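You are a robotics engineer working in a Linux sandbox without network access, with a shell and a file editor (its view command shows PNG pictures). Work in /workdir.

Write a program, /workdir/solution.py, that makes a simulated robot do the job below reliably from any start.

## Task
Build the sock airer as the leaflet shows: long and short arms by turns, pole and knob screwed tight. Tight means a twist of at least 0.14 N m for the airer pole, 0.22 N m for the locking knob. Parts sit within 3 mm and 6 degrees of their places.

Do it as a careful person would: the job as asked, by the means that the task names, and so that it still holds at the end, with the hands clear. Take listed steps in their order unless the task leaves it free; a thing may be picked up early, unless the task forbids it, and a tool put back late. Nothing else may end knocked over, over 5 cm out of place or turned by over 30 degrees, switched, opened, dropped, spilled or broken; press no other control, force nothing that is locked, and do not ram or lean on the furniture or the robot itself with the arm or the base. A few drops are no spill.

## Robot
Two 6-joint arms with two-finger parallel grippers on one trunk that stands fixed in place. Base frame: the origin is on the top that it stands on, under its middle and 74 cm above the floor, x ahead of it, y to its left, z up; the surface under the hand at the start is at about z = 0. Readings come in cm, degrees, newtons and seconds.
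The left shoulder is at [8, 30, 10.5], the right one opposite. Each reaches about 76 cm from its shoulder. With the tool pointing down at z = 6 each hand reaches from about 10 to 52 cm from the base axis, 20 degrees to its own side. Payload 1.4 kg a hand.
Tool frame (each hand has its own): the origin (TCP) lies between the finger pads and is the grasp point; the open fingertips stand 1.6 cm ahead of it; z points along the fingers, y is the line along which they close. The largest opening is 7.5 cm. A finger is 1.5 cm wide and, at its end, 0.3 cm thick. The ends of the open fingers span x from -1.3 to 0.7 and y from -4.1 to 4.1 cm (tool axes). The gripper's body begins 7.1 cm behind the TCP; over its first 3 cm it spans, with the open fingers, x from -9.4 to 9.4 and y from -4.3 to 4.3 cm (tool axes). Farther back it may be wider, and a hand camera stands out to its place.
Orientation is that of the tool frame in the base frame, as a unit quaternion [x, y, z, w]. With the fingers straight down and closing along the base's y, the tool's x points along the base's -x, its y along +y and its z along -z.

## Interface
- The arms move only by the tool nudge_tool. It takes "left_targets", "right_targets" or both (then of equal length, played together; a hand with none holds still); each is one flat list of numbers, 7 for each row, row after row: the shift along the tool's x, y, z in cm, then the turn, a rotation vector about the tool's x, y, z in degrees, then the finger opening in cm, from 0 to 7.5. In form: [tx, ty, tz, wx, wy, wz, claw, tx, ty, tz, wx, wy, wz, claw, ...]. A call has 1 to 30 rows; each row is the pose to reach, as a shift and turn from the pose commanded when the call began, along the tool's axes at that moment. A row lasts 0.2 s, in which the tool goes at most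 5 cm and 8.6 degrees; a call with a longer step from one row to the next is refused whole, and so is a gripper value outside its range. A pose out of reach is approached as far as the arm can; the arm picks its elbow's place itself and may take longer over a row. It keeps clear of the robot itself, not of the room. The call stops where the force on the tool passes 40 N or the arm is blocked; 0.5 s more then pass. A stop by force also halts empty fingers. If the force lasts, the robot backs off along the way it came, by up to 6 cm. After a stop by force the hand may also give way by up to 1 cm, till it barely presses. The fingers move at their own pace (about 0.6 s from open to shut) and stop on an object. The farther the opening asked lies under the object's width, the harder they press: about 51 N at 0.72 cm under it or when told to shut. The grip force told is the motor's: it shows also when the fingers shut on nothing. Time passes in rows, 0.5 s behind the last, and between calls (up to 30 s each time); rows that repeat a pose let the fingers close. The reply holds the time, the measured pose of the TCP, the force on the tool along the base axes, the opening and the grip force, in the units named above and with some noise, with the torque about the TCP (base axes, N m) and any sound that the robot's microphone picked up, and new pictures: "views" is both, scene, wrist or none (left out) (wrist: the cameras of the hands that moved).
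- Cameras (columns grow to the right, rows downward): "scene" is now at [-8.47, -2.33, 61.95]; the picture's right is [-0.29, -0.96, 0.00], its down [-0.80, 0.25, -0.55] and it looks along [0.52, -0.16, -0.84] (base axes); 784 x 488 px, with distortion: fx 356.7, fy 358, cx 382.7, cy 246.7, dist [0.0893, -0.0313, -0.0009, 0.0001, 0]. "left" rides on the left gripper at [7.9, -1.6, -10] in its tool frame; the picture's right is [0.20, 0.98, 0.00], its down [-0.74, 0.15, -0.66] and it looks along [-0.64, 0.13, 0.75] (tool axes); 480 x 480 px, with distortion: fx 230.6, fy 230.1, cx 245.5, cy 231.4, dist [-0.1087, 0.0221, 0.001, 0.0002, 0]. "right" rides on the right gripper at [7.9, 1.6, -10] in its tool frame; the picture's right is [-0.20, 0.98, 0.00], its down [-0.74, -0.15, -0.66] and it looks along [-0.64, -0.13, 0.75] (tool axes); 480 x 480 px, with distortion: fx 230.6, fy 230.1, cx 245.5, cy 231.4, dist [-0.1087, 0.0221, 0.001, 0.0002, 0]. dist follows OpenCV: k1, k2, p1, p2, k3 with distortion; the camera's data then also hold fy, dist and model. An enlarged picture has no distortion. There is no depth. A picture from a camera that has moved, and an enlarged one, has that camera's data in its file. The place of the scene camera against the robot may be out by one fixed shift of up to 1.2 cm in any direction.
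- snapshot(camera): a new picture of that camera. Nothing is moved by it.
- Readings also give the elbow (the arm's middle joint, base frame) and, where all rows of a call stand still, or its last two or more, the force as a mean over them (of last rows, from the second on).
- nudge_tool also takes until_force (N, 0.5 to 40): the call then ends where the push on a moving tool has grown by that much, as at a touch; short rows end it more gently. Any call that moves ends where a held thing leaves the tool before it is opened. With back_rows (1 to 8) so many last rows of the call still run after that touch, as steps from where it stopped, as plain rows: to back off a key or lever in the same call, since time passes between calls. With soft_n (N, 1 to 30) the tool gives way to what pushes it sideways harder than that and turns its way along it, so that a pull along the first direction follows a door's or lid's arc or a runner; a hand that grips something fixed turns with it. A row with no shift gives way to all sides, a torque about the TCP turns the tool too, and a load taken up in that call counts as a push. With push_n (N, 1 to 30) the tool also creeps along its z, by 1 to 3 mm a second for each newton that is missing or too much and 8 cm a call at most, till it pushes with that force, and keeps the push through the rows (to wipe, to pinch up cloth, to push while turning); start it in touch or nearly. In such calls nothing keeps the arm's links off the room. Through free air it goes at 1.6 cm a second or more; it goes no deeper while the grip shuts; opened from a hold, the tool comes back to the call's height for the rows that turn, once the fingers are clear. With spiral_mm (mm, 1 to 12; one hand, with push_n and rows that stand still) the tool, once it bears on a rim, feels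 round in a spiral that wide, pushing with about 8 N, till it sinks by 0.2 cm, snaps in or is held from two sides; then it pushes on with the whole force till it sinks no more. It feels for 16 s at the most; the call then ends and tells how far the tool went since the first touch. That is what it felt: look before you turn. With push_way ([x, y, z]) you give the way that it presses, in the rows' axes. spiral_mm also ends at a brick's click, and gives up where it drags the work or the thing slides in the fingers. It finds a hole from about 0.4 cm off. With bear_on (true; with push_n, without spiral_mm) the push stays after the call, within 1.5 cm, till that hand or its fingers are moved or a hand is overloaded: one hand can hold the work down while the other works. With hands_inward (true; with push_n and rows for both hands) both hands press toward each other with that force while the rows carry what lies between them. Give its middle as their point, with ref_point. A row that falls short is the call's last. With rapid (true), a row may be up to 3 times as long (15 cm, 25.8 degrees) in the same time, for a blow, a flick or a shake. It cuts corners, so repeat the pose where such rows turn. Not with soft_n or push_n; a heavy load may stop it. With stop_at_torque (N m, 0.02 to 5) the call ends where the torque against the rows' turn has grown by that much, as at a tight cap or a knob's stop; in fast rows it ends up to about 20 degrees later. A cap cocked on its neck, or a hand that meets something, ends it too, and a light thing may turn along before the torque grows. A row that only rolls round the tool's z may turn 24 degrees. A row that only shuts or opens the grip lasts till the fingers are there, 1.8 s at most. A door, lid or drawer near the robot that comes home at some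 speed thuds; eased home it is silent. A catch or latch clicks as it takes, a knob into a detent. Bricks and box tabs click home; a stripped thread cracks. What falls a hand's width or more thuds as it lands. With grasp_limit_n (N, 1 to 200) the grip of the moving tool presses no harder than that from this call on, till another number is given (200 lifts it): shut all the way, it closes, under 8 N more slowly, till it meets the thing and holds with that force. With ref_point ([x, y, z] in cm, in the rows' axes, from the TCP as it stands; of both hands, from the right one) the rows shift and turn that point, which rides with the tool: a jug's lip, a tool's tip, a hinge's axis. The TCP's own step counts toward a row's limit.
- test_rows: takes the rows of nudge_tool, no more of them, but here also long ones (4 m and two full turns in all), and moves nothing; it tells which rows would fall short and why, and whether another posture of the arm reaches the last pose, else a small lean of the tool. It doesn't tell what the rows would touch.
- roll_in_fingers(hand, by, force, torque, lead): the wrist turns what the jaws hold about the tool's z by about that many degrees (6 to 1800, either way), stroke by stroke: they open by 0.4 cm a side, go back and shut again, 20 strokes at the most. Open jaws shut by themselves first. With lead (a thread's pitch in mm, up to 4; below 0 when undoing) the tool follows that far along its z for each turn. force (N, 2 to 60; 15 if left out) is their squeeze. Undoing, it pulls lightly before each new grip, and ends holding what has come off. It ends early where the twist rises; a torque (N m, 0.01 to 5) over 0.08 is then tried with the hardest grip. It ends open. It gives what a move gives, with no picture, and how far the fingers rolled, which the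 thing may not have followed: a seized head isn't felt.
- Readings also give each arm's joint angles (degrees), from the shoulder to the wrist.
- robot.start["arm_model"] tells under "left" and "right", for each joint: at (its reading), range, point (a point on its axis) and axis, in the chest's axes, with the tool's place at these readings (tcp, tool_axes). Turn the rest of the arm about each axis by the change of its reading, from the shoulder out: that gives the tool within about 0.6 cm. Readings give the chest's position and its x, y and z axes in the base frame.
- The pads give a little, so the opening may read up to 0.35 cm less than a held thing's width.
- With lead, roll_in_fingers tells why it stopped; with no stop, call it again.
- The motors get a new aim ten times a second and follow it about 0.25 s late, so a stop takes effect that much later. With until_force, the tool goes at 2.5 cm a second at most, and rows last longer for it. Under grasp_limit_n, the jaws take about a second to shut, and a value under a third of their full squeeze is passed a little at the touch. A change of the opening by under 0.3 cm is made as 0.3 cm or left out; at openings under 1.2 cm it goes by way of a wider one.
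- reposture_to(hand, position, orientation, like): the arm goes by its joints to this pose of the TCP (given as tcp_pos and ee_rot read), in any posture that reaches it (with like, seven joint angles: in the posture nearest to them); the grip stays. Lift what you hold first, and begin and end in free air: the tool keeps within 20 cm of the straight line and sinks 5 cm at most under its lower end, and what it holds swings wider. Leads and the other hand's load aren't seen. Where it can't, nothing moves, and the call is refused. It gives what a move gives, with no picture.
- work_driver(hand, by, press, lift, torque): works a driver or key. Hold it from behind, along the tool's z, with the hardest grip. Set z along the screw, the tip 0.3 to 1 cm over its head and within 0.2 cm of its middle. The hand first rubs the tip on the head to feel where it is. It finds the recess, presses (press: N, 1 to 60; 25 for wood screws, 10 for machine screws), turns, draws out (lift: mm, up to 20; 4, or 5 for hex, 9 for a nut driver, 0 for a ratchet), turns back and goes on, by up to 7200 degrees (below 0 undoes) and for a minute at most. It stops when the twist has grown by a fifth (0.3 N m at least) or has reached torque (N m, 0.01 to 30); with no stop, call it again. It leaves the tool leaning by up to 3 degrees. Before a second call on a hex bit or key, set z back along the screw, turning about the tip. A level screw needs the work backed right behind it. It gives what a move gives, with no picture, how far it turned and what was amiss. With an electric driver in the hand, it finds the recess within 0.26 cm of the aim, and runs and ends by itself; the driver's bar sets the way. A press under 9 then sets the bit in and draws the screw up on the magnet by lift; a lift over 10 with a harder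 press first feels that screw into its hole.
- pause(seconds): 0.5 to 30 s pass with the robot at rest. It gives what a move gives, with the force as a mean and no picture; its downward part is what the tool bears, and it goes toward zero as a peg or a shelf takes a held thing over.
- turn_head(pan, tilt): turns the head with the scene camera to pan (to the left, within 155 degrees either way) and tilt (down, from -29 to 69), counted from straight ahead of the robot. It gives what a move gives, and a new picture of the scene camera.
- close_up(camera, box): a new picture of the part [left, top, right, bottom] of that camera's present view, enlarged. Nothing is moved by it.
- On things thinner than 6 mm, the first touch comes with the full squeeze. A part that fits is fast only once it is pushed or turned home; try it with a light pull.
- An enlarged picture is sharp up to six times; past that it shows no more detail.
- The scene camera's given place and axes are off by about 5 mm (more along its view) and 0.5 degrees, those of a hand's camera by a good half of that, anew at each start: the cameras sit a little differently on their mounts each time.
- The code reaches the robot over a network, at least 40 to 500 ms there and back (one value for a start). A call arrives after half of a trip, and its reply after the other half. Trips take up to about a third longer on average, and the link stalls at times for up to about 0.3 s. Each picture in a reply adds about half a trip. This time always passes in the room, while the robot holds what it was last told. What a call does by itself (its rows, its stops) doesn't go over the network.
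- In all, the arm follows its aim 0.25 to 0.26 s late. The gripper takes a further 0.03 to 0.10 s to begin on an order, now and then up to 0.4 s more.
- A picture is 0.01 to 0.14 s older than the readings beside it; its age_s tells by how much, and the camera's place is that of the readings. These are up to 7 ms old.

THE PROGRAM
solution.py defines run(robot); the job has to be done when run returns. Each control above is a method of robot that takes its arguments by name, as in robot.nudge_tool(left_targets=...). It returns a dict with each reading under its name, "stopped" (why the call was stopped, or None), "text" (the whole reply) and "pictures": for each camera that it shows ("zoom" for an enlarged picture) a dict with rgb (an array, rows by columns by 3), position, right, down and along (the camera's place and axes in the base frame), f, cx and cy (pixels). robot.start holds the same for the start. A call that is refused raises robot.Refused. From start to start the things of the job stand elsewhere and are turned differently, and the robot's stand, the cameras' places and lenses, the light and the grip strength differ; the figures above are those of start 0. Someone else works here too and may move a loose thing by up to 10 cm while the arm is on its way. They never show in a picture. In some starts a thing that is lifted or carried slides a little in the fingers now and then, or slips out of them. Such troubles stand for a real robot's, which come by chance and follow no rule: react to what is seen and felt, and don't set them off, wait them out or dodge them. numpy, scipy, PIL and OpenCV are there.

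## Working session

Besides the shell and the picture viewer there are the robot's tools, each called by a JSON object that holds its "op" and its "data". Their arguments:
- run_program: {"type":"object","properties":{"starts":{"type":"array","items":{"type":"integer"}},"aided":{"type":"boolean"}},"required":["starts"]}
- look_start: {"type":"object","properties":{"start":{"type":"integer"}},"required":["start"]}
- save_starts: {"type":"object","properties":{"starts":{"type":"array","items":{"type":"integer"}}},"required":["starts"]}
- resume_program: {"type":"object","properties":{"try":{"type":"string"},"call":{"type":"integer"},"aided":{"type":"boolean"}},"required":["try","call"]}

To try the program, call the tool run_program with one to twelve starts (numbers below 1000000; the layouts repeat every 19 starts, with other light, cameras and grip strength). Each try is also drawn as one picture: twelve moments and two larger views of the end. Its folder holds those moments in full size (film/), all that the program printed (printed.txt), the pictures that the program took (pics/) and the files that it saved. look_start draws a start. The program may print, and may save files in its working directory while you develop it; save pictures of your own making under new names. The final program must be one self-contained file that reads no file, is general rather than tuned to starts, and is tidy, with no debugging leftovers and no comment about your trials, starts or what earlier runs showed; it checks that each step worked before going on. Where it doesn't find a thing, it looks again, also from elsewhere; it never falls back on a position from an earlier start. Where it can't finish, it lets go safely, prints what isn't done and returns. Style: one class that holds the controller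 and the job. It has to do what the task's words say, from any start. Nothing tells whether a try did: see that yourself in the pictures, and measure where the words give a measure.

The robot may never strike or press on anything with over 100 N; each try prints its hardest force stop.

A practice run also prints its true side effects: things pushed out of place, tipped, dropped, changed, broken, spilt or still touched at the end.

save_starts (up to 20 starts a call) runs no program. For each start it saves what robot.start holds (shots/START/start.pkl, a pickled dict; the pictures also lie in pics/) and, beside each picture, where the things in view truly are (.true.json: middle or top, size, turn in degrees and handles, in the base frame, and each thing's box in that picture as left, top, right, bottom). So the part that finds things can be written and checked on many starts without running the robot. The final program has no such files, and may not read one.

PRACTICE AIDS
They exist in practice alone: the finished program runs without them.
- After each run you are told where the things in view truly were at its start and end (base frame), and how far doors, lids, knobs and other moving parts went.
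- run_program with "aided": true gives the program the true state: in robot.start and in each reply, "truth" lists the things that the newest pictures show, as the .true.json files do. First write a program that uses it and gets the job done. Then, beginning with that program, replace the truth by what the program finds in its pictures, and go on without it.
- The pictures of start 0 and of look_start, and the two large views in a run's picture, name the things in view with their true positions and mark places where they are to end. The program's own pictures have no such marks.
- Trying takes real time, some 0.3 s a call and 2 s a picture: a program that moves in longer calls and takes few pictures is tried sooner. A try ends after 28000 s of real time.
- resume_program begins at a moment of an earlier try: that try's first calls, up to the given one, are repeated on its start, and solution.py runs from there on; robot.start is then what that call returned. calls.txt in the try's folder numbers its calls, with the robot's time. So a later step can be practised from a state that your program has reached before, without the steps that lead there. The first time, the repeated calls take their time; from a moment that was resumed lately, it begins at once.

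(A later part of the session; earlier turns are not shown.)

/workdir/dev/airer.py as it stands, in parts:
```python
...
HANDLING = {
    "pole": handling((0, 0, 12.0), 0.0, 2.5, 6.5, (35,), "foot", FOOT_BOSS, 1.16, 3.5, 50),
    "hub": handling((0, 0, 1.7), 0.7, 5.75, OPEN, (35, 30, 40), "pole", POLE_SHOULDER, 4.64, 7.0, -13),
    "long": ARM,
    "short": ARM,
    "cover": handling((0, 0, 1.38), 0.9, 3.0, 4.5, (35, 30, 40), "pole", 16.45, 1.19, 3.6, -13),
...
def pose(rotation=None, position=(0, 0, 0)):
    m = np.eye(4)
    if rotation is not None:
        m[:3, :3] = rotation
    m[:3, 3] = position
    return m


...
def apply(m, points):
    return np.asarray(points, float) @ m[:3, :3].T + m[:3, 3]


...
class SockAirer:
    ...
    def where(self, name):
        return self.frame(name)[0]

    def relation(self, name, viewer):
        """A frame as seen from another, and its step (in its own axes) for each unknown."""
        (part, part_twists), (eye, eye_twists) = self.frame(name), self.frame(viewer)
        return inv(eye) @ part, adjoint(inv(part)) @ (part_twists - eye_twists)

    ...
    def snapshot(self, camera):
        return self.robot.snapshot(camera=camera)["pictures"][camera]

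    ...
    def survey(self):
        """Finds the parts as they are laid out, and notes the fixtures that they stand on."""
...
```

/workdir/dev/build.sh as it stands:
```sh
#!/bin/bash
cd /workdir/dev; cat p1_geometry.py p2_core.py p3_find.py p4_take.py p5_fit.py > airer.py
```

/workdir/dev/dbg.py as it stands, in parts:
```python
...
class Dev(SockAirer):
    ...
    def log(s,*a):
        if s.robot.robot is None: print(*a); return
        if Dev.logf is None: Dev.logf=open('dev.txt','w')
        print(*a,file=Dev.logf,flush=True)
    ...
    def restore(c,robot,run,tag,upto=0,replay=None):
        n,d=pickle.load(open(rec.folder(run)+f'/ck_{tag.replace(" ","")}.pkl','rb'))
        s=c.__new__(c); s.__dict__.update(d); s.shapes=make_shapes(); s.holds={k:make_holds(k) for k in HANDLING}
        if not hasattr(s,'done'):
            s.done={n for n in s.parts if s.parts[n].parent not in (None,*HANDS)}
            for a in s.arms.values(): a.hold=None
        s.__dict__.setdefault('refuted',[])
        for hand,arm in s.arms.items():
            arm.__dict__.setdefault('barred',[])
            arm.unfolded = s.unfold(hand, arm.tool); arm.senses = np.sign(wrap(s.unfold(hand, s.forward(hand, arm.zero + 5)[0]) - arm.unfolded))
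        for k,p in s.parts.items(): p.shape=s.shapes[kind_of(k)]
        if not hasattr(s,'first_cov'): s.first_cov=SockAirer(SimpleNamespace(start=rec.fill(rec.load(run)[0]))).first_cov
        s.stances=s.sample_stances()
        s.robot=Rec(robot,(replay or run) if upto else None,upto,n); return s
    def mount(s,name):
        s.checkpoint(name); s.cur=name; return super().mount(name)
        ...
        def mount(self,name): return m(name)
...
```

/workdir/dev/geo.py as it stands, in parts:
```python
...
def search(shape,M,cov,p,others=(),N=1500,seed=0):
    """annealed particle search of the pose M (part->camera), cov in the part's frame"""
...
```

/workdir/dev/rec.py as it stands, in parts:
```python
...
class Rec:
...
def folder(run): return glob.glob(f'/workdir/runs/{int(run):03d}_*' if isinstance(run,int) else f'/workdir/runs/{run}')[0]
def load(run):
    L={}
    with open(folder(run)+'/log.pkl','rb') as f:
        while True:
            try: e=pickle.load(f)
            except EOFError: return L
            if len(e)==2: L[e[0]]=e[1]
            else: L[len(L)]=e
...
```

{"op": "run_program", "data": {"starts": [188,189,190,191,192,193,194,195,196,197,198,199]}}

```text
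start 188: the program ran to its end; ended at 1021 s after 602 calls; force stops 0; side effects: none; picture: runs/045_start188/film.png
truly, at the start (base frame, cm): airer hub middle [42.5, 2.9, 1.6], turned 158.0 degrees; long airer arm middle [29.4, 7.6, 3.0], turned 0.0 degrees; long airer arm middle [29.4, 3.2, 3.0], turned 0.0 degrees; long airer arm middle [29.4, -1.2, 3.0], turned 0.0 degrees; long airer arm middle [29.4, -5.6, 3.0], turned 0.0 degrees; short airer arm middle [27.6, -50.4, 3.0], turned 0.0 degrees; short airer arm middle [27.6, -54.8, 3.0], turned 0.0 degrees; short airer arm middle [27.6, -59.2, 3.0], turned 0.0 degrees; short airer arm middle [27.6, -63.6, 3.0], turned 0.0 degrees; hub cover middle [15.9, -11.3, 0.7], turned -68.0 degrees; airer pole middle [47.5, -65.5, 10.4], turned -90.0 degrees; locking knob middle [49.1, -48.7, 2.6], turned -5.0 degrees; airer foot middle [33.0, -28.0, 2.3], turned -90.0 degrees; leaflet middle [63.6, -20.9, 13.3], turned -90.0 degrees
truly, at the end (base frame, cm): airer hub middle [33.0, -28.0, 18.0], turned -131.0 degrees; long airer arm middle [38.6, -21.8, 18.6], turned 47.0 degrees; long airer arm middle [39.1, -33.7, 18.6], turned -43.0 degrees; long airer arm middle [27.3, -34.1, 18.6], turned -133.0 degrees; long airer arm middle [26.8, -22.3, 18.6], turned 137.0 degrees; short airer arm middle [32.7, -21.3, 18.6], turned 92.0 degrees; short airer arm middle [26.3, -28.2, 18.6], turned -178.0 degrees; short airer arm middle [33.2, -34.6, 18.6], turned -88.0 degrees; short airer arm middle [39.6, -27.7, 18.6], turned 2.0 degrees; hub cover middle [33.0, -28.0, 20.4], turned -115.0 degrees; airer pole middle [33.0, -28.0, 12.8], turned -7.0 degrees; locking knob middle [33.0, -28.0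, 22.6], turned -7.0 degrees
The pole took a twist of 0.41 N m.
The pole is fitted.
The hub is fitted.
The long 4 is fitted.
The long 3 is fitted.
The long 2 is fitted.
The long 1 is fitted.
The short 1 is fitted.
The short 3 is fitted.
The short 4 is fitted.
The short 2 is fitted.
The cover is fitted.
The knob took a twist of 0.43 N m.
The knob is fitted.
The airer is built.

start 189: the program ran to its end; ended at 1152 s after 692 calls; force stops 0; side effects: none; picture: runs/045_start189/film.png
truly, at the start (base frame, cm): airer hub middle [60.2, 15.3, 1.6], turned 158.0 degrees; long airer arm middle [29.4, 17.6, 3.0], turned 0.0 degrees; long airer arm middle [29.4, 13.2, 3.0], turned 0.0 degrees; long airer arm middle [29.4, 8.8, 3.0], turned 0.0 degrees; long airer arm middle [29.4, 4.4, 3.0], turned 0.0 degrees; short airer arm middle [27.6, -40.4, 3.0], turned 0.0 degrees; short airer arm middle [27.6, -44.8, 3.0], turned 0.0 degrees; short airer arm middle [27.6, -49.2, 3.0], turned 0.0 degrees; short airer arm middle [27.6, -53.6, 3.0], turned 0.0 degrees; hub cover middle [44.1, 9.4, 0.7], turned -135.0 degrees; airer pole middle [47.5, -55.5, 10.4], turned -90.0 degrees; locking knob middle [49.9, -30.8, 1.6], turned 153.0 degrees; airer foot middle [33.0, -18.0, 2.3], turned -90.0 degrees
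truly, at the end (base frame, cm): airer hub middle [32.8, -17.9, 18.0], turned -111.0 degrees; long airer arm middle [36.0, -10.2, 18.6], turned 67.0 degrees; long airer arm middle [40.5, -21.1, 18.6], turned -23.0 degrees; long airer arm middle [29.5, -25.7, 18.6], turned -113.0 degrees; long airer arm middle [25.1, -14.7, 18.6], turned 157.0 degrees; short airer arm middle [30.3, -11.8, 18.6], turned 112.0 degrees; short airer arm middle [26.7, -20.4, 18.6], turned -158.0 degrees; short airer arm middle [35.3, -24.1, 18.6], turned -68.0 degrees; short airer arm middle [38.9, -15.4, 18.6], turned 22.0 degrees; hub cover middle [32.8, -17.9, 20.4], turned -179.0 degrees; airer pole middle [32.8, -17.9, 12.8], turned -87.0 degrees; locking knob middle [32.8, -17.9, 22.6], turned -174.0 degrees
The pole took a twist of 0.28 N m.
The pole is fitted.
The hub is fitted.
The long 4 is fitted.
The long 3 is fitted.
The long 2 is fitted.
The long 1 is fitted.
The short 1 is fitted.
The short 2 is fitted.
The short 3 is fitted.
The short 4 is fitted.
The cover is fitted.
The knob isn't where it was seen.
The knob took a twist of 0.44 N m.
The knob is fitted.
The airer is built.

start 190: the program ran to its end; ended at 1136 s after 674 calls; force stops 0; side effects: none; picture: runs/045_start190/film.png
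truly, at the start (base frame, cm): airer hub middle [59.9, 8.7, 1.6], turned 8.0 degrees; long airer arm middle [29.4, 17.6, 3.0], turned 0.0 degrees; long airer arm middle [29.4, 13.2, 3.0], turned 0.0 degrees; long airer arm middle [29.4, 8.8, 3.0], turned 0.0 degrees; long airer arm middle [29.4, 4.4, 3.0], turned 0.0 degrees; short airer arm middle [27.6, -40.4, 3.0], turned 0.0 degrees; short airer arm middle [27.6, -44.8, 3.0], turned 0.0 degrees; short airer arm middle [27.6, -49.2, 3.0], turned 0.0 degrees; short airer arm middle [27.6, -53.6, 3.0], turned 0.0 degrees; hub cover middle [42.6, -1.2, 0.7], turned -16.0 degrees; airer pole middle [47.5, -55.5, 10.4], turned -90.0 degrees; locking knob middle [38.8, -34.1, 1.6], turned -72.0 degrees; airer foot middle [33.0, -18.0, 2.3], turned -90.0 degrees
truly, at the end (base frame, cm): airer hub middle [32.4, -18.7, 18.0], turned 112.0 degrees; long airer arm middle [35.9, -11.1, 18.6], turned 65.0 degrees; long airer arm middle [40.0, -22.2, 18.6], turned -25.0 degrees; long airer arm middle [28.9, -26.3, 18.6], turned -115.0 degrees; long airer arm middle [24.7, -15.2, 18.6], turned 155.0 degrees; short airer arm middle [30.1, -12.5, 18.6], turned 110.0 degrees; short airer arm middle [26.2, -21.0, 18.6], turned -160.0 degrees; short airer arm middle [34.7, -24.9, 18.6], turned -70.0 degrees; short airer arm middle [38.6, -16.4, 18.6], turned 20.0 degrees; hub cover middle [32.4, -18.7, 20.4], turned 28.0 degrees; airer pole middle [32.4, -18.7, 12.8], turned 15.0 degrees; locking knob middle [32.4, -18.7, 22.6], turned -131.0 degrees
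Setback: the right hand missed the pole.
The pole took a twist of 0.29 N m.
The pole is fitted.
The hub is fitted.
The long 2 is fitted.
The long 3 is fitted.
The long 1 is fitted.
The long 4 is fitted.
The short 1 is fitted.
The short 2 is fitted.
The short 4 is fitted.
The short 3 is fitted.
The cover is fitted.
The knob took a twist of 0.43 N m.
The knob is fitted.
The airer is built.

start 191: the program ran to its end; ended at 1172 s after 633 calls; force stops 0; side effects: none; picture: runs/045_start191/film.png
truly, at the start (base frame, cm): airer hub middle [32.0, 27.7, 1.6], turned 15.0 degrees; long airer arm middle [29.4, 17.6, 3.0], turned 0.0 degrees; long airer arm middle [29.4, 13.2, 3.0], turned 0.0 degrees; long airer arm middle [29.4, 8.8, 3.0], turned 0.0 degrees; long airer arm middle [29.4, 4.4, 3.0], turned 0.0 degrees; short airer arm middle [27.6, -40.4, 3.0], turned 0.0 degrees; short airer arm middle [27.6, -44.8, 3.0], turned 0.0 degrees; short airer arm middle [27.6, -49.2, 3.0], turned 0.0 degrees; short airer arm middle [27.6, -53.6, 3.0], turned 0.0 degrees; hub cover middle [53.0, 1.6, 0.7], turned 59.0 degrees; airer pole middle [47.5, -55.5, 10.4], turned -90.0 degrees; locking knob middle [43.0, -31.9, 1.6], turned 154.0 degrees; airer foot middle [33.0, -18.0, 2.3], turned -90.0 degrees; leaflet middle [63.4, -27.7, 13.3], turned -85.0 degrees
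truly, at the end (base frame, cm): airer hub middle [32.8, -17.9, 18.0], turned -20.0 degrees; long airer arm middle [35.9, -10.1, 18.6], turned 68.0 degrees; long airer arm middle [40.6, -21.0, 18.6], turned -22.0 degrees; long airer arm middle [29.7, -25.7, 18.6], turned -112.0 degrees; long airer arm middle [25.0, -14.8, 18.6], turned 158.0 degrees; short airer arm middle [30.2, -11.8, 18.6], turned 113.0 degrees; short airer arm middle [26.8, -20.5, 18.6], turned -157.0 degrees; short airer arm middle [35.5, -24.0, 18.6], turned -67.0 degrees; short airer arm middle [38.9, -15.2, 18.6], turned 23.0 degrees; hub cover middle [32.9, -17.9, 20.4], turned 33.0 degrees; airer pole middle [32.9, -17.9, 12.8], turned 12.0 degrees; locking knob middle [32.9, -17.9, 22.6], turned 83.0 degrees
The pole took a twist of 0.31 N m.
The pole is fitted.
The hub is fitted.
The long 4 is fitted.
The long 1 is fitted.
The long 2 is fitted.
The long 3 is fitted.
The short 2 is fitted.
The short 1 is fitted.
The short 3 is fitted.
The short 4 is fitted.
The cover is fitted.
The knob took a twist of 0.40 N m.
The knob is fitted.
The airer is built.

start 192: the program ran to its end; ended at 949 s after 640 calls; force stops 0; side effects: none; picture: runs/045_start192/film.png
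truly, at the start (base frame, cm): airer hub middle [44.3, 13.8, 1.6], turned -62.0 degrees; long airer arm middle [29.4, 17.6, 3.0], turned 0.0 degrees; long airer arm middle [29.4, 13.2, 3.0], turned 0.0 degrees; long airer arm middle [29.4, 8.8, 3.0], turned 0.0 degrees; long airer arm middle [29.4, 4.4, 3.0], turned 0.0 degrees; short airer arm middle [27.6, -40.4, 3.0], turned 0.0 degrees; short airer arm middle [27.6, -44.8, 3.0], turned 0.0 degrees; short airer arm middle [27.6, -49.2, 3.0], turned 0.0 degrees; short airer arm middle [27.6, -53.6, 3.0], turned 0.0 degrees; hub cover middle [39.7, 27.4, 0.7], turned -124.0 degrees; airer pole middle [47.5, -55.5, 10.4], turned -90.0 degrees; locking knob middle [50.9, -43.9, 2.6], turned 172.0 degrees; airer foot middle [33.0, -18.0, 2.3], turned -90.0 degrees
truly, at the end (base frame, cm): airer hub middle [32.9, -18.0, 18.0], turned -24.0 degrees; long airer arm middle [36.5, -10.4, 18.6], turned 64.0 degrees; long airer arm middle [40.4, -21.6, 18.6], turned -26.0 degrees; long airer arm middle [29.3, -25.6, 18.6], turned -116.0 degrees; long airer arm middle [25.3, -14.4, 18.6], turned 154.0 degrees; short airer arm middle [30.7, -11.8, 18.6], turned 109.0 degrees; short airer arm middle [26.6, -20.2, 18.6], turned -161.0 degrees; short airer arm middle [35.1, -24.3, 18.6], turned -71.0 degrees; short airer arm middle [39.1, -15.8, 18.6], turned 19.0 degrees; hub cover middle [32.9, -18.0, 20.4], turned 43.0 degrees; airer pole middle [32.9, -18.0, 12.8], turned 15.0 degrees; locking knob middle [32.9, -18.0, 22.6], turned -172.0 degrees
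The pole took a twist of 0.31 N m.
The pole is fitted.
The hub is fitted.
The long 4 is fitted.
The long 3 is fitted.
The long 2 is fitted.
The long 1 is fitted.
The short 1 is fitted.
The short 2 is fitted.
The short 4 is fitted.
The short 3 is fitted.
The cover is fitted.
The knob took a twist of 0.38 N m.
The knob is fitted.
The airer is built.

start 193: the program ran to its end; ended at 922 s after 618 calls; force stops 0; side effects: none; picture: runs/045_start193/film.png
truly, at the start (base frame, cm): airer hub middle [43.6, 17.6, 1.6], turned 95.0 degrees; long airer arm middle [29.4, 17.6, 3.0], turned 0.0 degrees; long airer arm middle [29.4, 13.2, 3.0], turned 0.0 degrees; long airer arm middle [29.4, 8.8, 3.0], turned 0.0 degrees; long airer arm middle [29.4, 4.4, 3.0], turned 0.0 degrees; short airer arm middle [27.6, -40.4, 3.0], turned 0.0 degrees; short airer arm middle [27.6, -44.8, 3.0], turned 0.0 degrees; short airer arm middle [27.6, -49.2, 3.0], turned 0.0 degrees; short airer arm middle [27.6, -53.6, 3.0], turned 0.0 degrees; hub cover middle [37.1, -4.0, 0.7], turned 50.0 degrees; airer pole middle [47.5, -55.5, 10.4], turned -90.0 degrees; locking knob middle [52.7, -41.3, 1.6], turned 107.0 degrees; airer foot middle [33.0, -18.0, 2.3], turned -90.0 degrees
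truly, at the end (base frame, cm): airer hub middle [32.9, -18.0, 18.0], turned 157.0 degrees; long airer arm middle [36.4, -10.3, 18.6], turned 65.0 degrees; long airer arm middle [40.6, -21.5, 18.6], turned -25.0 degrees; long airer arm middle [29.4, -25.6, 18.6], turned -115.0 degrees; long airer arm middle [25.3, -14.5, 18.6], turned 155.0 degrees; short airer arm middle [30.6, -11.8, 18.6], turned 110.0 degrees; short airer arm middle [26.7, -20.3, 18.6], turned -160.0 degrees; short airer arm middle [35.2, -24.2, 18.6], turned -70.0 degrees; short airer arm middle [39.2, -15.7, 18.6], turned 20.0 degrees; hub cover middle [33.0, -18.0, 20.4], turned 83.0 degrees; airer pole middle [33.0, -18.0, 12.8], turned -13.0 degrees; locking knob middle [33.0, -18.0, 22.6], turned 100.0 degrees
The pole took a twist of 0.30 N m.
The pole is fitted.
The hub is fitted.
The long 4 is fitted.
The long 3 is fitted.
The long 2 is fitted.
The long 1 is fitted.
The short 1 is fitted.
The short 4 is fitted.
The short 2 is fitted.
The short 3 is fitted.
The cover is fitted.
The knob took a twist of 0.40 N m.
The knob is fitted.
The airer is built.

start 194: the program ran to its end; ended at 1033 s after 627 calls; force stops 0; side effects: none; picture: runs/045_start194/film.png
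truly, at the start (base frame, cm): airer hub middle [43.2, 9.7, 1.6], turned 16.0 degrees; long airer arm middle [29.4, 17.6, 3.0], turned 0.0 degrees; long airer arm middle [29.4, 13.2, 3.0], turned 0.0 degrees; long airer arm middle [29.4, 8.8, 3.0], turned 0.0 degrees; long airer arm middle [29.4, 4.4, 3.0], turned 0.0 degrees; short airer arm middle [27.6, -40.4, 3.0], turned 0.0 degrees; short airer arm middle [27.6, -44.8, 3.0], turned 0.0 degrees; short airer arm middle [27.6, -49.2, 3.0], turned 0.0 degrees; short airer arm middle [27.6, -53.6, 3.0], turned 0.0 degrees; hub cover middle [32.6, 26.0, 0.7], turned 126.0 degrees; airer pole middle [47.5, -55.5, 10.4], turned -90.0 degrees; locking knob middle [50.1, -38.3, 2.6], turned 86.0 degrees; airer foot middle [33.0, -18.0, 2.3], turned -90.0 degrees
truly, at the end (base frame, cm): airer hub middle [33.0, -18.0, 18.0], turned 70.0 degrees; long airer arm middle [36.1, -10.2, 18.6], turned 68.0 degrees; long airer arm middle [40.8, -21.1, 18.6], turned -22.0 degrees; long airer arm middle [29.8, -25.8, 18.6], turned -112.0 degrees; long airer arm middle [25.2, -14.9, 18.6], turned 158.0 degrees; short airer arm middle [30.4, -11.9, 18.6], turned 113.0 degrees; short airer arm middle [26.9, -20.6, 18.6], turned -157.0 degrees; short airer arm middle [35.6, -24.1, 18.6], turned -67.0 degrees; short airer arm middle [39.1, -15.4, 18.6], turned 23.0 degrees; hub cover middle [33.0, -18.0, 20.4], turned 8.0 degrees; airer pole middle [33.0, -18.0, 12.8], turned -4.0 degrees; locking knob middle [33.0, -18.0, 22.6], turned 85.0 degrees
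The pole took a twist of 0.29 N m.
The pole is fitted.
The hub is fitted.
The long 4 is fitted.
The long 1 is fitted.
The long 2 is fitted.
The long 3 is fitted.
The short 2 is fitted.
The short 3 is fitted.
The short 1 is fitted.
The short 4 is fitted.
The cover is fitted.
The knob took a twist of 0.35 N m.
The knob is fitted.
The airer is built.

start 195: the program ran to its end; ended at 1068 s after 594 calls; force stops 0; side effects: none; picture: runs/045_start195/film.png
truly, at the start (base frame, cm): airer hub middle [33.7, -6.6, 1.6], turned -26.0 degrees; long airer arm middle [24.4, 12.6, 3.0], turned 0.0 degrees; long airer arm middle [24.4, 8.2, 3.0], turned 0.0 degrees; long airer arm middle [24.4, 3.8, 3.0], turned 0.0 degrees; long airer arm middle [24.4, -0.6, 3.0], turned 0.0 degrees; short airer arm middle [22.6, -45.4, 3.0], turned 0.0 degrees; short airer arm middle [22.6, -49.8, 3.0], turned 0.0 degrees; short airer arm middle [22.6, -54.2, 3.0], turned 0.0 degrees; short airer arm middle [22.6, -58.6, 3.0], turned 0.0 degrees; hub cover middle [8.7, -10.7, 0.7], turned -91.0 degrees; airer pole middle [42.5, -60.5, 10.4], turned -90.0 degrees; locking knob middle [33.1, -43.2, 1.6], turned 92.0 degrees; leaflet middle [53.4, -18.0, 13.3], turned -92.0 degrees; airer foot middle [28.0, -23.0, 2.3], turned -90.0 degrees
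truly, at the end (base frame, cm): airer hub middle [27.9, -23.0, 18.0], turned -26.0 degrees; long airer arm middle [31.7, -15.6, 18.6], turned 63.0 degrees; long airer arm middle [35.2, -27.0, 18.6], turned -29.0 degrees; long airer arm middle [24.0, -30.5, 18.6], turned -118.0 degrees; long airer arm middle [20.4, -19.2, 18.6], turned 153.0 degrees; short airer arm middle [25.8, -16.7, 18.6], turned 107.0 degrees; short airer arm middle [21.5, -25.1, 18.6], turned -162.0 degrees; short airer arm middle [29.8, -29.4, 18.6], turned -73.0 degrees; short airer arm middle [34.2, -21.0, 18.6], turned 17.0 degrees; hub cover middle [27.9, -23.0, 20.4], turned -158.0 degrees; airer pole middle [27.9, -23.0, 12.8], turned 9.0 degrees; locking knob middle [27.9, -23.0, 22.6], turned 79.0 degrees
The pole took a twist of 0.27 N m.
The pole is fitted.
The hub is fitted.
The long 3 is fitted.
The long 2 is fitted.
The long 1 is fitted.
The long 4 is fitted.
The short 1 is fitted.
The short 2 is fitted.
The short 3 is fitted.
The short 4 is fitted.
The cover is fitted.
The knob took a twist of 0.43 N m.
The knob is fitted.
The airer is built.

start 196: the program ran to its end; ended at 1230 s after 625 calls; force stops 0; side effects: none; picture: runs/045_start196/film.png
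truly, at the start (base frame, cm): airer hub middle [41.7, 25.7, 1.6], turned -17.0 degrees; long airer arm middle [29.4, 17.6, 3.0], turned 0.0 degrees; long airer arm middle [29.4, 13.2, 3.0], turned 0.0 degrees; long airer arm middle [29.4, 8.8, 3.0], turned 0.0 degrees; long airer arm middle [29.4, 4.4, 3.0], turned 0.0 degrees; short airer arm middle [27.6, -40.4, 3.0], turned 0.0 degrees; short airer arm middle [27.6, -44.8, 3.0], turned 0.0 degrees; short airer arm middle [27.6, -49.2, 3.0], turned 0.0 degrees; short airer arm middle [27.6, -53.6, 3.0], turned 0.0 degrees; hub cover middle [18.7, -1.7, 0.7], turned 68.0 degrees; airer pole middle [47.5, -55.5, 10.4], turned -90.0 degrees; locking knob middle [47.5, -44.4, 2.6], turned 70.0 degrees; airer foot middle [33.0, -18.0, 2.3], turned -90.0 degrees
truly, at the end (base frame, cm): airer hub middle [33.0, -18.1, 18.0], turned 22.0 degrees; long airer arm middle [36.4, -10.4, 18.6], turned 66.0 degrees; long airer arm middle [40.7, -21.5, 18.6], turned -25.0 degrees; long airer arm middle [29.6, -25.7, 18.6], turned -114.0 degrees; long airer arm middle [25.3, -14.7, 18.6], turned 156.0 degrees; short airer arm middle [30.6, -11.9, 18.6], turned 111.0 degrees; short airer arm middle [26.8, -20.4, 18.6], turned -159.0 degrees; short airer arm middle [35.4, -24.3, 18.6], turned -70.0 degrees; short airer arm middle [39.2, -15.7, 18.6], turned 21.0 degrees; hub cover middle [33.1, -18.1, 20.4], turned 25.0 degrees; airer pole middle [33.0, -18.1, 12.8], turned 12.0 degrees; locking knob middle [33.0, -18.1, 22.6], turned 83.0 degrees
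The pole took a twist of 0.30 N m.
The pole is fitted.
The hub isn't where it was seen.
The hub is fitted.
The long 4 is fitted.
The long 3 is fitted.
The long 2 is fitted.
The long 1 is fitted.
The short 1 is fitted.
The short 4 is fitted.
The short 2 is fitted.
The short 3 is fitted.
The cover is fitted.
The knob took a twist of 0.42 N m.
The knob is fitted.
The airer is built.

start 197: the program ran to its end; ended at 1062 s after 591 calls; force stops 0; side effects: none; picture: runs/045_start197/film.png
truly, at the start (base frame, cm): airer hub middle [42.4, -3.1, 1.6], turned -71.0 degrees; long airer arm middle [29.4, 17.6, 3.0], turned 0.0 degrees; long airer arm middle [29.4, 13.2, 3.0], turned 0.0 degrees; long airer arm middle [29.4, 8.8, 3.0], turned 0.0 degrees; long airer arm middle [29.4, 4.4, 3.0], turned 0.0 degrees; short airer arm middle [27.6, -40.4, 3.0], turned 0.0 degrees; short airer arm middle [27.6, -44.8, 3.0], turned 0.0 degrees; short airer arm middle [27.6, -49.2, 3.0], turned 0.0 degrees; short airer arm middle [27.6, -53.6, 3.0], turned 0.0 degrees; hub cover middle [47.7, 13.5, 0.7], turned 171.0 degrees; airer pole middle [47.5, -55.5, 10.4], turned -90.0 degrees; locking knob middle [46.6, -35.0, 1.6], turned 37.0 degrees; airer foot middle [33.0, -18.0, 2.3], turned -90.0 degrees
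truly, at the end (base frame, cm): airer hub middle [32.9, -18.0, 18.0], turned 24.0 degrees; long airer arm middle [36.1, -10.2, 18.6], turned 67.0 degrees; long airer arm middle [40.7, -21.2, 18.6], turned -23.0 degrees; long airer arm middle [29.7, -25.7, 18.6], turned -113.0 degrees; long airer arm middle [25.2, -14.7, 18.6], turned 157.0 degrees; short airer arm middle [30.4, -11.8, 18.6], turned 112.0 degrees; short airer arm middle [26.8, -20.5, 18.6], turned -158.0 degrees; short airer arm middle [35.4, -24.1, 18.6], turned -68.0 degrees; short airer arm middle [39.1, -15.5, 18.6], turned 22.0 degrees; hub cover middle [33.0, -18.0, 20.4], turned 126.0 degrees; airer pole middle [33.0, -18.0, 12.8], turned -4.0 degrees; locking knob middle [33.0, -18.0, 22.6], turned 23.0 degrees
The pole took a twist of 0.31 N m.
The pole is fitted.
The hub is fitted.
The long 4 is fitted.
The long 1 is fitted.
The long 3 is fitted.
The long 2 is fitted.
The short 1 is fitted.
The short 2 is fitted.
The short 3 is fitted.
The short 4 is fitted.
The cover is fitted.
The knob took a twist of 0.41 N m.
The knob is fitted.
The airer is built.

start 198: the program ran to its end; ended at 921 s after 604 calls; force stops 0; side effects: none; picture: runs/045_start198/film.png
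truly, at the start (base frame, cm): airer hub middle [47.9, -21.8, 1.6], turned -177.0 degrees; long airer arm middle [29.4, 7.6, 3.0], turned 0.0 degrees; long airer arm middle [29.4, 3.2, 3.0], turned 0.0 degrees; long airer arm middle [29.4, -1.2, 3.0], turned 0.0 degrees; long airer arm middle [29.4, -5.6, 3.0], turned 0.0 degrees; short airer arm middle [27.6, -50.4, 3.0], turned 0.0 degrees; short airer arm middle [27.6, -54.8, 3.0], turned 0.0 degrees; short airer arm middle [27.6, -59.2, 3.0], turned 0.0 degrees; short airer arm middle [27.6, -63.6, 3.0], turned 0.0 degrees; hub cover middle [50.0, 2.4, 0.7], turned 124.0 degrees; airer pole middle [47.5, -65.5, 10.4], turned -90.0 degrees; locking knob middle [50.8, -60.4, 2.6], turned -82.0 degrees; airer foot middle [33.0, -28.0, 2.3], turned -90.0 degrees
truly, at the end (base frame, cm): airer hub middle [32.9, -28.0, 18.0], turned -86.0 degrees; long airer arm middle [38.5, -21.8, 18.6], turned 48.0 degrees; long airer arm middle [39.1, -33.7, 18.6], turned -43.0 degrees; long airer arm middle [27.3, -34.3, 18.6], turned -132.0 degrees; long airer arm middle [26.6, -22.4, 18.6], turned 138.0 degrees; short airer arm middle [32.6, -21.4, 18.6], turned 93.0 degrees; short airer arm middle [26.3, -28.4, 18.6], turned -177.0 degrees; short airer arm middle [33.3, -34.6, 18.6], turned -87.0 degrees; short airer arm middle [39.5, -27.7, 18.6], turned 2.0 degrees; hub cover middle [33.0, -28.0, 20.4], turned 75.0 degrees; airer pole middle [33.0, -28.0, 12.8], turned -6.0 degrees; locking knob middle [33.0, -28.0, 22.6], turned -62.0 degrees
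The pole took a twist of 0.30 N m.
The pole is fitted.
The hub is fitted.
The long 4 is fitted.
The long 3 is fitted.
The long 2 is fitted.
The long 1 is fitted.
The short 1 is fitted.
The short 4 is fitted.
The short 2 is fitted.
The short 3 is fitted.
The cover is fitted.
The knob took a twist of 0.46 N m.
The knob is fitted.
The airer is built.

start 199: the program ran to its end; ended at 961 s after 587 calls; force stops 0; side effects: none; picture: runs/045_start199/film.png
truly, at the start (base frame, cm): airer hub middle [20.2, 15.7, 1.6], turned 176.0 degrees; long airer arm middle [29.4, 7.6, 3.0], turned 0.0 degrees; long airer arm middle [29.4, 3.2, 3.0], turned 0.0 degrees; long airer arm middle [29.4, -1.2, 3.0], turned 0.0 degrees; long airer arm middle [29.4, -5.6, 3.0], turned 0.0 degrees; short airer arm middle [27.6, -50.4, 3.0], turned 0.0 degrees; short airer arm middle [27.6, -54.8, 3.0], turned 0.0 degrees; short airer arm middle [27.6, -59.2, 3.0], turned 0.0 degrees; short airer arm middle [27.6, -63.6, 3.0], turned 0.0 degrees; hub cover middle [33.2, -14.5, 0.7], turned 94.0 degrees; airer pole middle [47.5, -65.5, 10.4], turned -90.0 degrees; locking knob middle [38.5, -54.9, 1.6], turned 31.0 degrees; airer foot middle [33.0, -28.0, 2.3], turned -90.0 degrees; leaflet middle [58.7, -14.7, 13.3], turned -87.0 degrees
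truly, at the end (base frame, cm): airer hub middle [32.9, -28.0, 18.0], turned -176.0 degrees; long airer arm middle [38.6, -21.8, 18.6], turned 48.0 degrees; long airer arm middle [39.1, -33.7, 18.6], turned -43.0 degrees; long airer arm middle [27.2, -34.1, 18.6], turned -133.0 degrees; long airer arm middle [26.7, -22.3, 18.6], turned 137.0 degrees; short airer arm middle [32.6, -21.3, 18.6], turned 93.0 degrees; short airer arm middle [26.3, -28.3, 18.6], turned -178.0 degrees; short airer arm middle [33.2, -34.6, 18.6], turned -88.0 degrees; short airer arm middle [39.6, -27.7, 18.6], turned 2.0 degrees; hub cover middle [33.0, -28.0, 20.4], turned 104.0 degrees; airer pole middle [33.0, -28.0, 12.8], turned 8.0 degrees; locking knob middle [33.0, -28.0, 22.6], turned 48.0 degrees
The pole took a twist of 0.30 N m.
The pole is fitted.
The hub is fitted.
The long 4 is fitted.
The long 3 is fitted.
The long 2 is fitted.
The long 1 is fitted.
The short 1 is fitted.
The short 4 is fitted.
The short 2 is fitted.
The short 3 is fitted.
The cover is fitted.
The knob took a twist of 0.44 N m.
The knob is fitted.
The airer is built.
```

```bash
cd /workdir; ls runs/045_start190; ls runs/045_start190/pics | wc -l; sed -n 1,110p runs/045_start190/calls.txt | cut -c1-110 | awk 'NR>20'
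```

```text
calls.txt
film
film.png
pics
printed.txt
solution.py
448
21 31.3 s close_up
22 33.5 s nudge_tool
23 33.7 s close_up
24 35.6 s nudge_tool
25 37.5 s nudge_tool
26 39.5 s nudge_tool
27 39.8 s close_up
28 49.0 s nudge_tool
29 49.2 s close_up
30 49.6 s close_up
31 51.4 s nudge_tool
32 51.5 s close_up
33 51.8 s close_up
34 53.2 s nudge_tool
35 54.1 s nudge_tool
36 55.0 s nudge_tool
37 55.9 s nudge_tool
38 56.8 s nudge_tool
39 57.7 s nudge_tool
40 58.6 s nudge_tool
41 59.5 s nudge_tool
42 61.0 s nudge_tool
43 61.1 s close_up
44 61.4 s close_up
45 65.3 s nudge_tool
46 66.8 s nudge_tool
47 67.0 s close_up
48 70.9 s nudge_tool
49 72.7 s nudge_tool
50 76.2 s nudge_tool
51 78.1 s nudge_tool
52 81.7 s nudge_tool
53 83.5 s nudge_tool
54 87.0 s nudge_tool
55 89.0 s nudge_tool
56 92.5 s nudge_tool
57 94.4 s nudge_tool
58 95.8 s nudge_tool
59 97.0 s nudge_tool
60 107.2 s nudge_tool
61 108.5 s nudge_tool
62 108.7 s close_up
63 109.1 s close_up
64 109.4 s snapshot
65 109.7 s close_up
66 110.3 s close_up
67 110.7 s close_up
68 111.1 s close_up
69 111.5 s close_up
70 111.9 s close_up
71 112.3 s close_up
72 112.8 s close_up
73 113.2 s close_up
74 113.5 s close_up
75 114.0 s close_up
76 114.5 s snapshot
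77 123.8 s nudge_tool
78 124.0 s close_up
79 124.3 s close_up
80 126.8 s nudge_tool
81 129.1 s nudge_tool
82 131.2 s nudge_tool
83 134.7 s nudge_tool
84 135.6 s nudge_tool
85 135.8 s close_up
86 139.5 s nudge_tool
87 140.8 s nudge_tool
88 145.1 s nudge_tool
89 146.2 s nudge_tool
90 149.7 s nudge_tool
91 151.5 s nudge_tool
92 155.8 s nudge_tool
93 156.8 s nudge_tool
94 160.3 s nudge_tool
95 162.0 s nudge_tool
96 165.9 s nudge_tool
97 167.0 s nudge_tool
98 170.5 s nudge_tool
99 172.0 s nudge_tool
100 175.5 s nudge_tool
101 177.0 s nudge_tool
102 180.6 s nudge_tool
103 182.0 s nudge_tool
104 185.6 s nudge_tool
105 186.9 s nudge_tool
106 190.4 s nudge_tool
107 191.9 s nudge_tool
108 195.4 s nudge_tool
109 196.9 s nudge_tool
110 200.4 s nudge_tool
```

View /workdir/runs/045_start190/film.png

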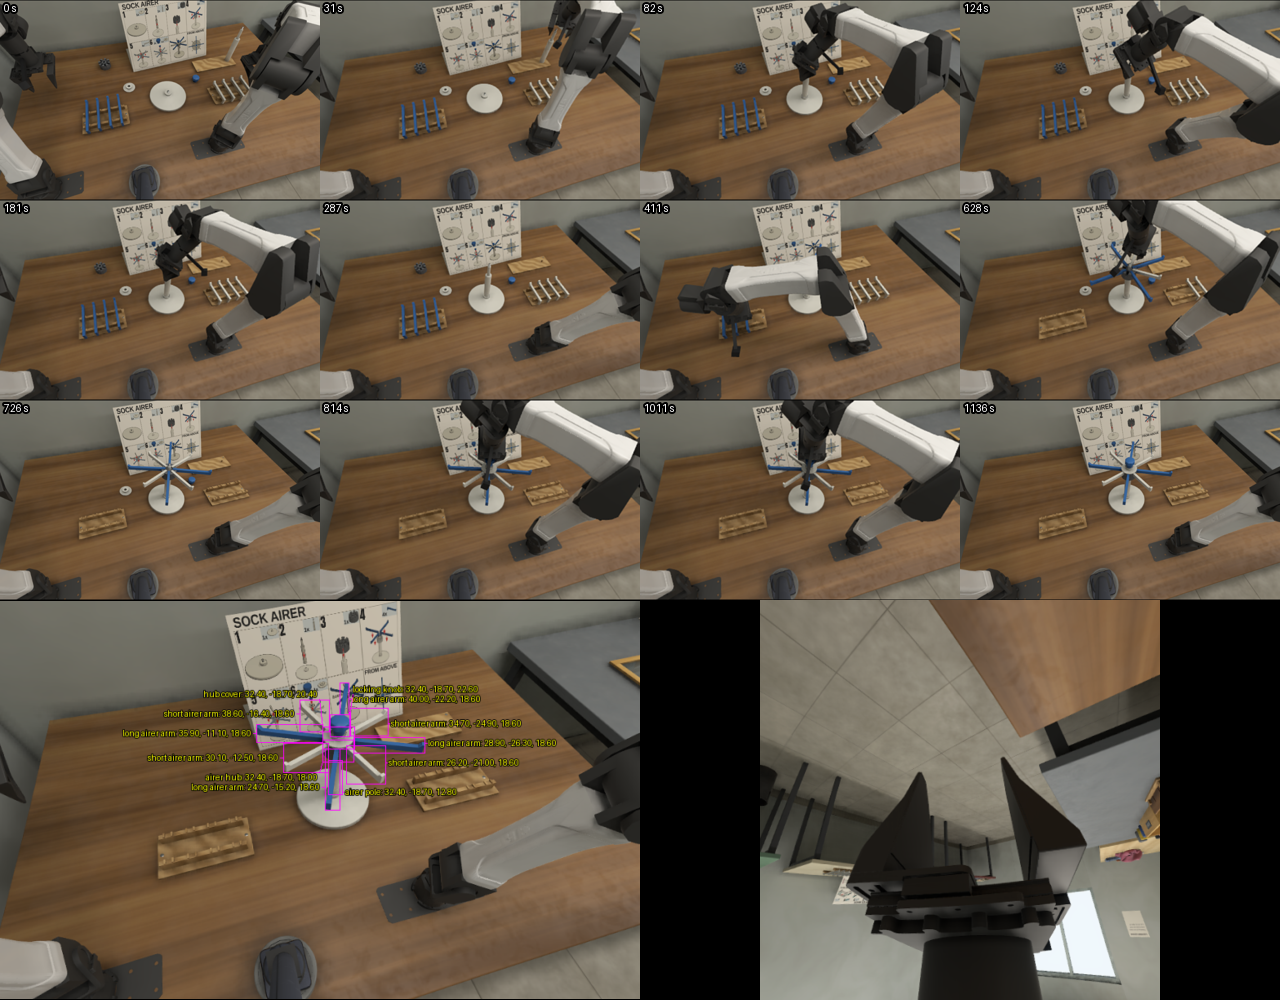

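```bash
cd /workdir; cat > /tmp/c4.py <<'E'
import sys; sys.path.insert(0,'/workdir/dev')
from dbg import *
for n in range(176,188):
    run=f'042_start{n}'; out=[]
    for tag in ('pole','hub','short 1','cover','knob','end'):
        k,d=pickle.load(open(rec.folder(run)+f'/ck_{tag.replace(" ","")}.pkl','rb')); out.append(d['parts']['foot'].pose[:2,3])
    import re
    F={'pole':[],'knob':[]}
    for l in open(rec.folder(run)+'/dev.txt'):
        m=re.search(r'stroke \S+ (\w+) .* F\[([^\]]*)\]',l)
        if m: F[m.group(1)].append([float(x) for x in m.group(2).split(',')])
    print(n,*[(o-out[0]).round(2) for o in out[1:]],*[f'{k} n{len(v)} mean {np.mean(v,0).round()}' for k,v in F.items()])
E
python /tmp/c4.py; cat dev/rec.py | head -60
```

```text
176 [-0.05  0.08] [-0.03  0.01] [-0.05  0.06] [-0.04  0.06] [-0.09  0.07] pole n15 mean [-1. -2.  1.] knob n28 mean [-1. -3.  0.]
177 [0.03 0.2 ] [0.01 0.29] [0.04 0.29] [0.04 0.28] [0.01 0.28] pole n15 mean [-1. -3. -0.] knob n28 mean [-1. -3. -3.]
178 [-0.05  0.01] [-0.05 -0.01] [-0.01 -0.01] [-0.06 -0.04] [-0.11 -0.02] pole n15 mean [-1. -3. -1.] knob n28 mean [-1. -2.  0.]
179 [ 0.07 -0.09] [ 0.08 -0.07] [-0.04 -0.24] [ 0.06 -0.31] [-0.07 -0.25] pole n15 mean [-1. -3. -1.] knob n28 mean [-2. -3.  0.]
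180 [-0.18 -0.16] [-0.21 -0.15] [-0.18 -0.18] [-0.19 -0.16] [-0.27 -0.15] pole n15 mean [-3. -2.  1.] knob n28 mean [-2. -2.  0.]
181 [-0.21 -0.04] [-0.28 -0.05] [-0.22 -0.05] [-0.23 -0.05] [-0.32 -0.04] pole n15 mean [-2. -3. -0.] knob n28 mean [-1. -3. -0.]
182 [-0.19 -0.05] [-0.22 -0.02] [-0.21 -0.03] [-0.2  -0.03] [-0.39  0.  ] pole n15 mean [-1. -4. -1.] knob n28 mean [-1. -3.  0.]
183 [ 0.11 -0.01] [0.11 0.04] [-0.09  0.22] [-0.08  0.17] [-0.19  0.17] pole n15 mean [-0. -3. -1.] knob n28 mean [-1. -2.  1.]
184 [-0.04 -0.1 ] [-0.05 -0.11] [-0.02 -0.11] [-0.05 -0.06] [-0.11 -0.05] pole n15 mean [-1. -3.  0.] knob n28 mean [-2. -3.  0.]
185 [-0.21  0.09] [-0.35  0.15] [-0.35  0.13] [-0.57  0.26] [-0.63  0.25] pole n15 mean [-5. -5.  1.] knob n28 mean [-1. -3. -1.]
186 [-0.16  0.11] [-0.21  0.12] [-0.16  0.12] [-0.18  0.13] [-0.5   0.14] pole n15 mean [-3. -2.  1.] knob n28 mean [-1. -3. -2.]
187 [-0.29 -0.08] [-0.28 -0.08] [-0.24 -0.07] [-0.42 -0.09] [-0.52 -0.05] pole n15 mean [-2. -2.  0.] knob n28 mean [-1. -2.  0.]
"""development only: record replies / replay them. log = {n: (name,kw,reply|refusal,picture files)}"""
import pickle,os,cv2,numpy as np,copy,glob
class Refused(Exception): pass
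def strip(r):
    r=dict(r)
    if 'pictures' in r: r['pictures']={c:{k:v for k,v in p.items() if k!='rgb'} for c,p in r['pictures'].items()}
    return r
class Rec:
    def __init__(s,robot,replay=None,upto=0,n=0):
        s.robot=robot; s.Refused=robot.Refused if robot else Refused
        s.old=load(replay) if replay else None; s.upto=upto; s.n=n
        s.f=open('log.pkl','wb') if robot else None
        if n: return
        if s.old: s.start=fill(s.old[0]); s.put(s.old[0])
        else: s.start=robot.start; s.put(s.entry('start',{},robot.start))
    def entry(s,name,kw,r):
        files={}
        for c,p in (r.get('pictures') or {}).items():
            os.makedirs('img',exist_ok=True)
            files[c]=os.path.abspath(f'img/{s.n:04d}_{c}.png'); cv2.imwrite(files[c],p['rgb'][:,:,::-1],[cv2.IMWRITE_PNG_COMPRESSION,1])
        return (name,kw,strip(r),files)
    def put(s,e):
        if s.f: pickle.dump((s.n,e),s.f); s.f.flush()
    def __getattr__(s,name):
        def call(**kw):
            s.n+=1
            if s.old and s.n<=s.upto:
                if s.n not in s.old: raise SystemExit('log ends')
                e=s.old[s.n]
                if e[0]!=name: raise SystemExit(f'replay diverges at {s.n}: {name} vs {e[0]}')
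                s.put(e)
                if isinstance(e[2],str): raise s.Refused(e[2])
                return fill(e)
            if s.robot is None: raise SystemExit('replay done')
            try: r=getattr(s.robot,name)(**kw)
            except s.Refused as x:
                s.put((name,kw,str(x),{})); raise
            s.put(s.entry(name,kw,r)); return r
        return call
def folder(run): return glob.glob(f'/workdir/runs/{int(run):03d}_*' if isinstance(run,int) else f'/workdir/runs/{run}')[0]
def load(run):
    L={}
    with open(folder(run)+'/log.pkl','rb') as f:
        while True:
            try: e=pickle.load(f)
            except EOFError: return L
            if len(e)==2: L[e[0]]=e[1]
            else: L[len(L)]=e
def fill(e):
    r=copy.deepcopy(e[2])
    for c,f in e[3].items(): r['pictures'][c]['rgb']=cv2.imread(f)[:,:,::-1].copy()
    return r
```

```bash
cd /workdir; ls runs/045_start190/pics | sed -n 1,45p | tr '\n' ' '; cat > solution.py <<'E'
import sys; sys.path.insert(0,'/workdir/dev')
from dbg import *
class D(Dev):
    def stroke(s,name,degrees,**o):
        if degrees>10: s.tr('before',name)
        r=super().stroke(name,degrees,**o)
        if degrees>10: s.tr('after',name)
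        return r
    def tr(s,tag,name):
        T={t['name']:t for t in s.robot.snapshot(camera='scene').get('truth') or []}
        s.log('   T',tag,[(t['centre'],t['tilt']) for n,t in T.items() if 'foot' in n or 'pole' in n],'F',s.now['right_contact_force'],'o',s.now['right_opening'],'est',s.where('foot')[:2,3].round(2),'inhand',apply(s.relation(name,'right')[0],HANDLING[name].point).round(2))
def run(robot):
    s=D(Rec(robot)); s.survey()
    try: s.mount('pole')
    except Setback as e: print(e)
E
```

```text
000_left.json 000_left.png 000_right.json 000_right.png 000_scene.json 000_scene.png 004_scene.json 004_scene.png 005_zoom.json 005_zoom.png 006_zoom.json 006_zoom.png 007_zoom.json 007_zoom.png 008_zoom.json 008_zoom.png 009_zoom.json 009_zoom.png 010_zoom.json 010_zoom.png 011_zoom.json 011_zoom.png 013_zoom.json 013_zoom.png 014_zoom.json 014_zoom.png 015_zoom.json 015_zoom.png 016_zoom.json 016_zoom.png 018_zoom.json 018_zoom.png 019_zoom.json 019_zoom.png 020_zoom.json 020_zoom.png 021_scene.json 021_scene.png 025_zoom.json 025_zoom.png 027_zoom.json 027_zoom.png 032_zoom.json 032_zoom.png 035_zoom.json 
```

{"op": "run_program", "data": {"starts": [190,185], "aided": true}}

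```text
start 190: the program ran to its end; ended at 406 s after 235 calls; force stops 0; side effects: none; picture: runs/046_start190/film.png
truly, at the start (base frame, cm): airer hub middle [59.9, 8.7, 1.6], turned 8.0 degrees; long airer arm middle [29.4, 17.6, 3.0], turned 0.0 degrees; long airer arm middle [29.4, 13.2, 3.0], turned 0.0 degrees; long airer arm middle [29.4, 8.8, 3.0], turned 0.0 degrees; long airer arm middle [29.4, 4.4, 3.0], turned 0.0 degrees; short airer arm middle [27.6, -40.4, 3.0], turned 0.0 degrees; short airer arm middle [27.6, -44.8, 3.0], turned 0.0 degrees; short airer arm middle [27.6, -49.2, 3.0], turned 0.0 degrees; short airer arm middle [27.6, -53.6, 3.0], turned 0.0 degrees; hub cover middle [42.6, -1.2, 0.7], turned -16.0 degrees; airer pole middle [47.5, -55.5, 10.4], turned -90.0 degrees; locking knob middle [38.8, -34.1, 1.6], turned -72.0 degrees; airer foot middle [33.0, -18.0, 2.3], turned -90.0 degrees
truly, at the end (base frame, cm): airer hub middle [59.9, 8.7, 1.6], turned 8.0 degrees; long airer arm middle [29.4, 17.6, 3.0], turned 0.0 degrees; long airer arm middle [29.4, 13.2, 3.0], turned 0.0 degrees; long airer arm middle [29.4, 8.8, 3.0], turned 0.0 degrees; long airer arm middle [29.4, 4.4, 3.0], turned 0.0 degrees; short airer arm middle [27.6, -40.4, 3.0], turned 0.0 degrees; short airer arm middle [27.6, -44.8, 3.0], turned 0.0 degrees; short airer arm middle [27.6, -49.2, 3.0], turned 0.0 degrees; short airer arm middle [27.6, -53.6, 3.0], turned 0.0 degrees; hub cover middle [42.6, -1.2, 0.7], turned -16.0 degrees; airer pole middle [32.6, -18.0, 12.8], turned 10.0 degrees; locking knob middle [38.8, -34.1, 1.6], turned -72.0 degrees; airer foot middle [32.6, -18.0, 2.3], turned -93.0 degrees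; leaflet middle [63.0, -25.4, 13.3], turned -86.0 degrees
The pole took a twist of 0.33 N m.

start 185: the program ran to its end; ended at 217 s after 148 calls; force stops 0; side effects: none; picture: runs/046_start185/film.png
truly, at the start (base frame, cm): airer hub middle [42.4, 6.5, 1.6], turned -67.0 degrees; long airer arm middle [29.4, 17.6, 3.0], turned 0.0 degrees; long airer arm middle [29.4, 13.2, 3.0], turned 0.0 degrees; long airer arm middle [29.4, 8.8, 3.0], turned 0.0 degrees; long airer arm middle [29.4, 4.4, 3.0], turned 0.0 degrees; short airer arm middle [27.6, -40.4, 3.0], turned 0.0 degrees; short airer arm middle [27.6, -44.8, 3.0], turned 0.0 degrees; short airer arm middle [27.6, -49.2, 3.0], turned 0.0 degrees; short airer arm middle [27.6, -53.6, 3.0], turned 0.0 degrees; hub cover middle [35.0, 27.2, 0.7], turned -168.0 degrees; airer pole middle [47.5, -55.5, 10.4], turned -90.0 degrees; locking knob middle [39.0, -34.8, 1.6], turned -172.0 degrees; airer foot middle [33.0, -18.0, 2.3], turned -90.0 degrees
truly, at the end (base frame, cm): airer hub middle [42.4, 6.5, 1.6], turned -67.0 degrees; long airer arm middle [29.4, 17.6, 3.0], turned 0.0 degrees; long airer arm middle [29.4, 13.2, 3.0], turned 0.0 degrees; long airer arm middle [29.4, 8.8, 3.0], turned 0.0 degrees; long airer arm middle [29.4, 4.4, 3.0], turned 0.0 degrees; short airer arm middle [27.6, -40.4, 3.0], turned 0.0 degrees; short airer arm middle [27.6, -44.8, 3.0], turned 0.0 degrees; short airer arm middle [27.6, -49.2, 3.0], turned 0.0 degrees; short airer arm middle [27.6, -53.6, 3.0], turned 0.0 degrees; hub cover middle [35.0, 27.2, 0.7], turned -168.0 degrees; airer pole middle [33.0, -18.0, 12.8], turned -85.0 degrees; locking knob middle [39.0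, -34.8, 1.6], turned -172.0 degrees; airer foot middle [33.0, -18.0, 2.3], turned -90.0 degrees; leaflet middle [62.1, -20.4, 13.3], turned -84.0 degrees
The pole took a twist of 0.28 N m.
```

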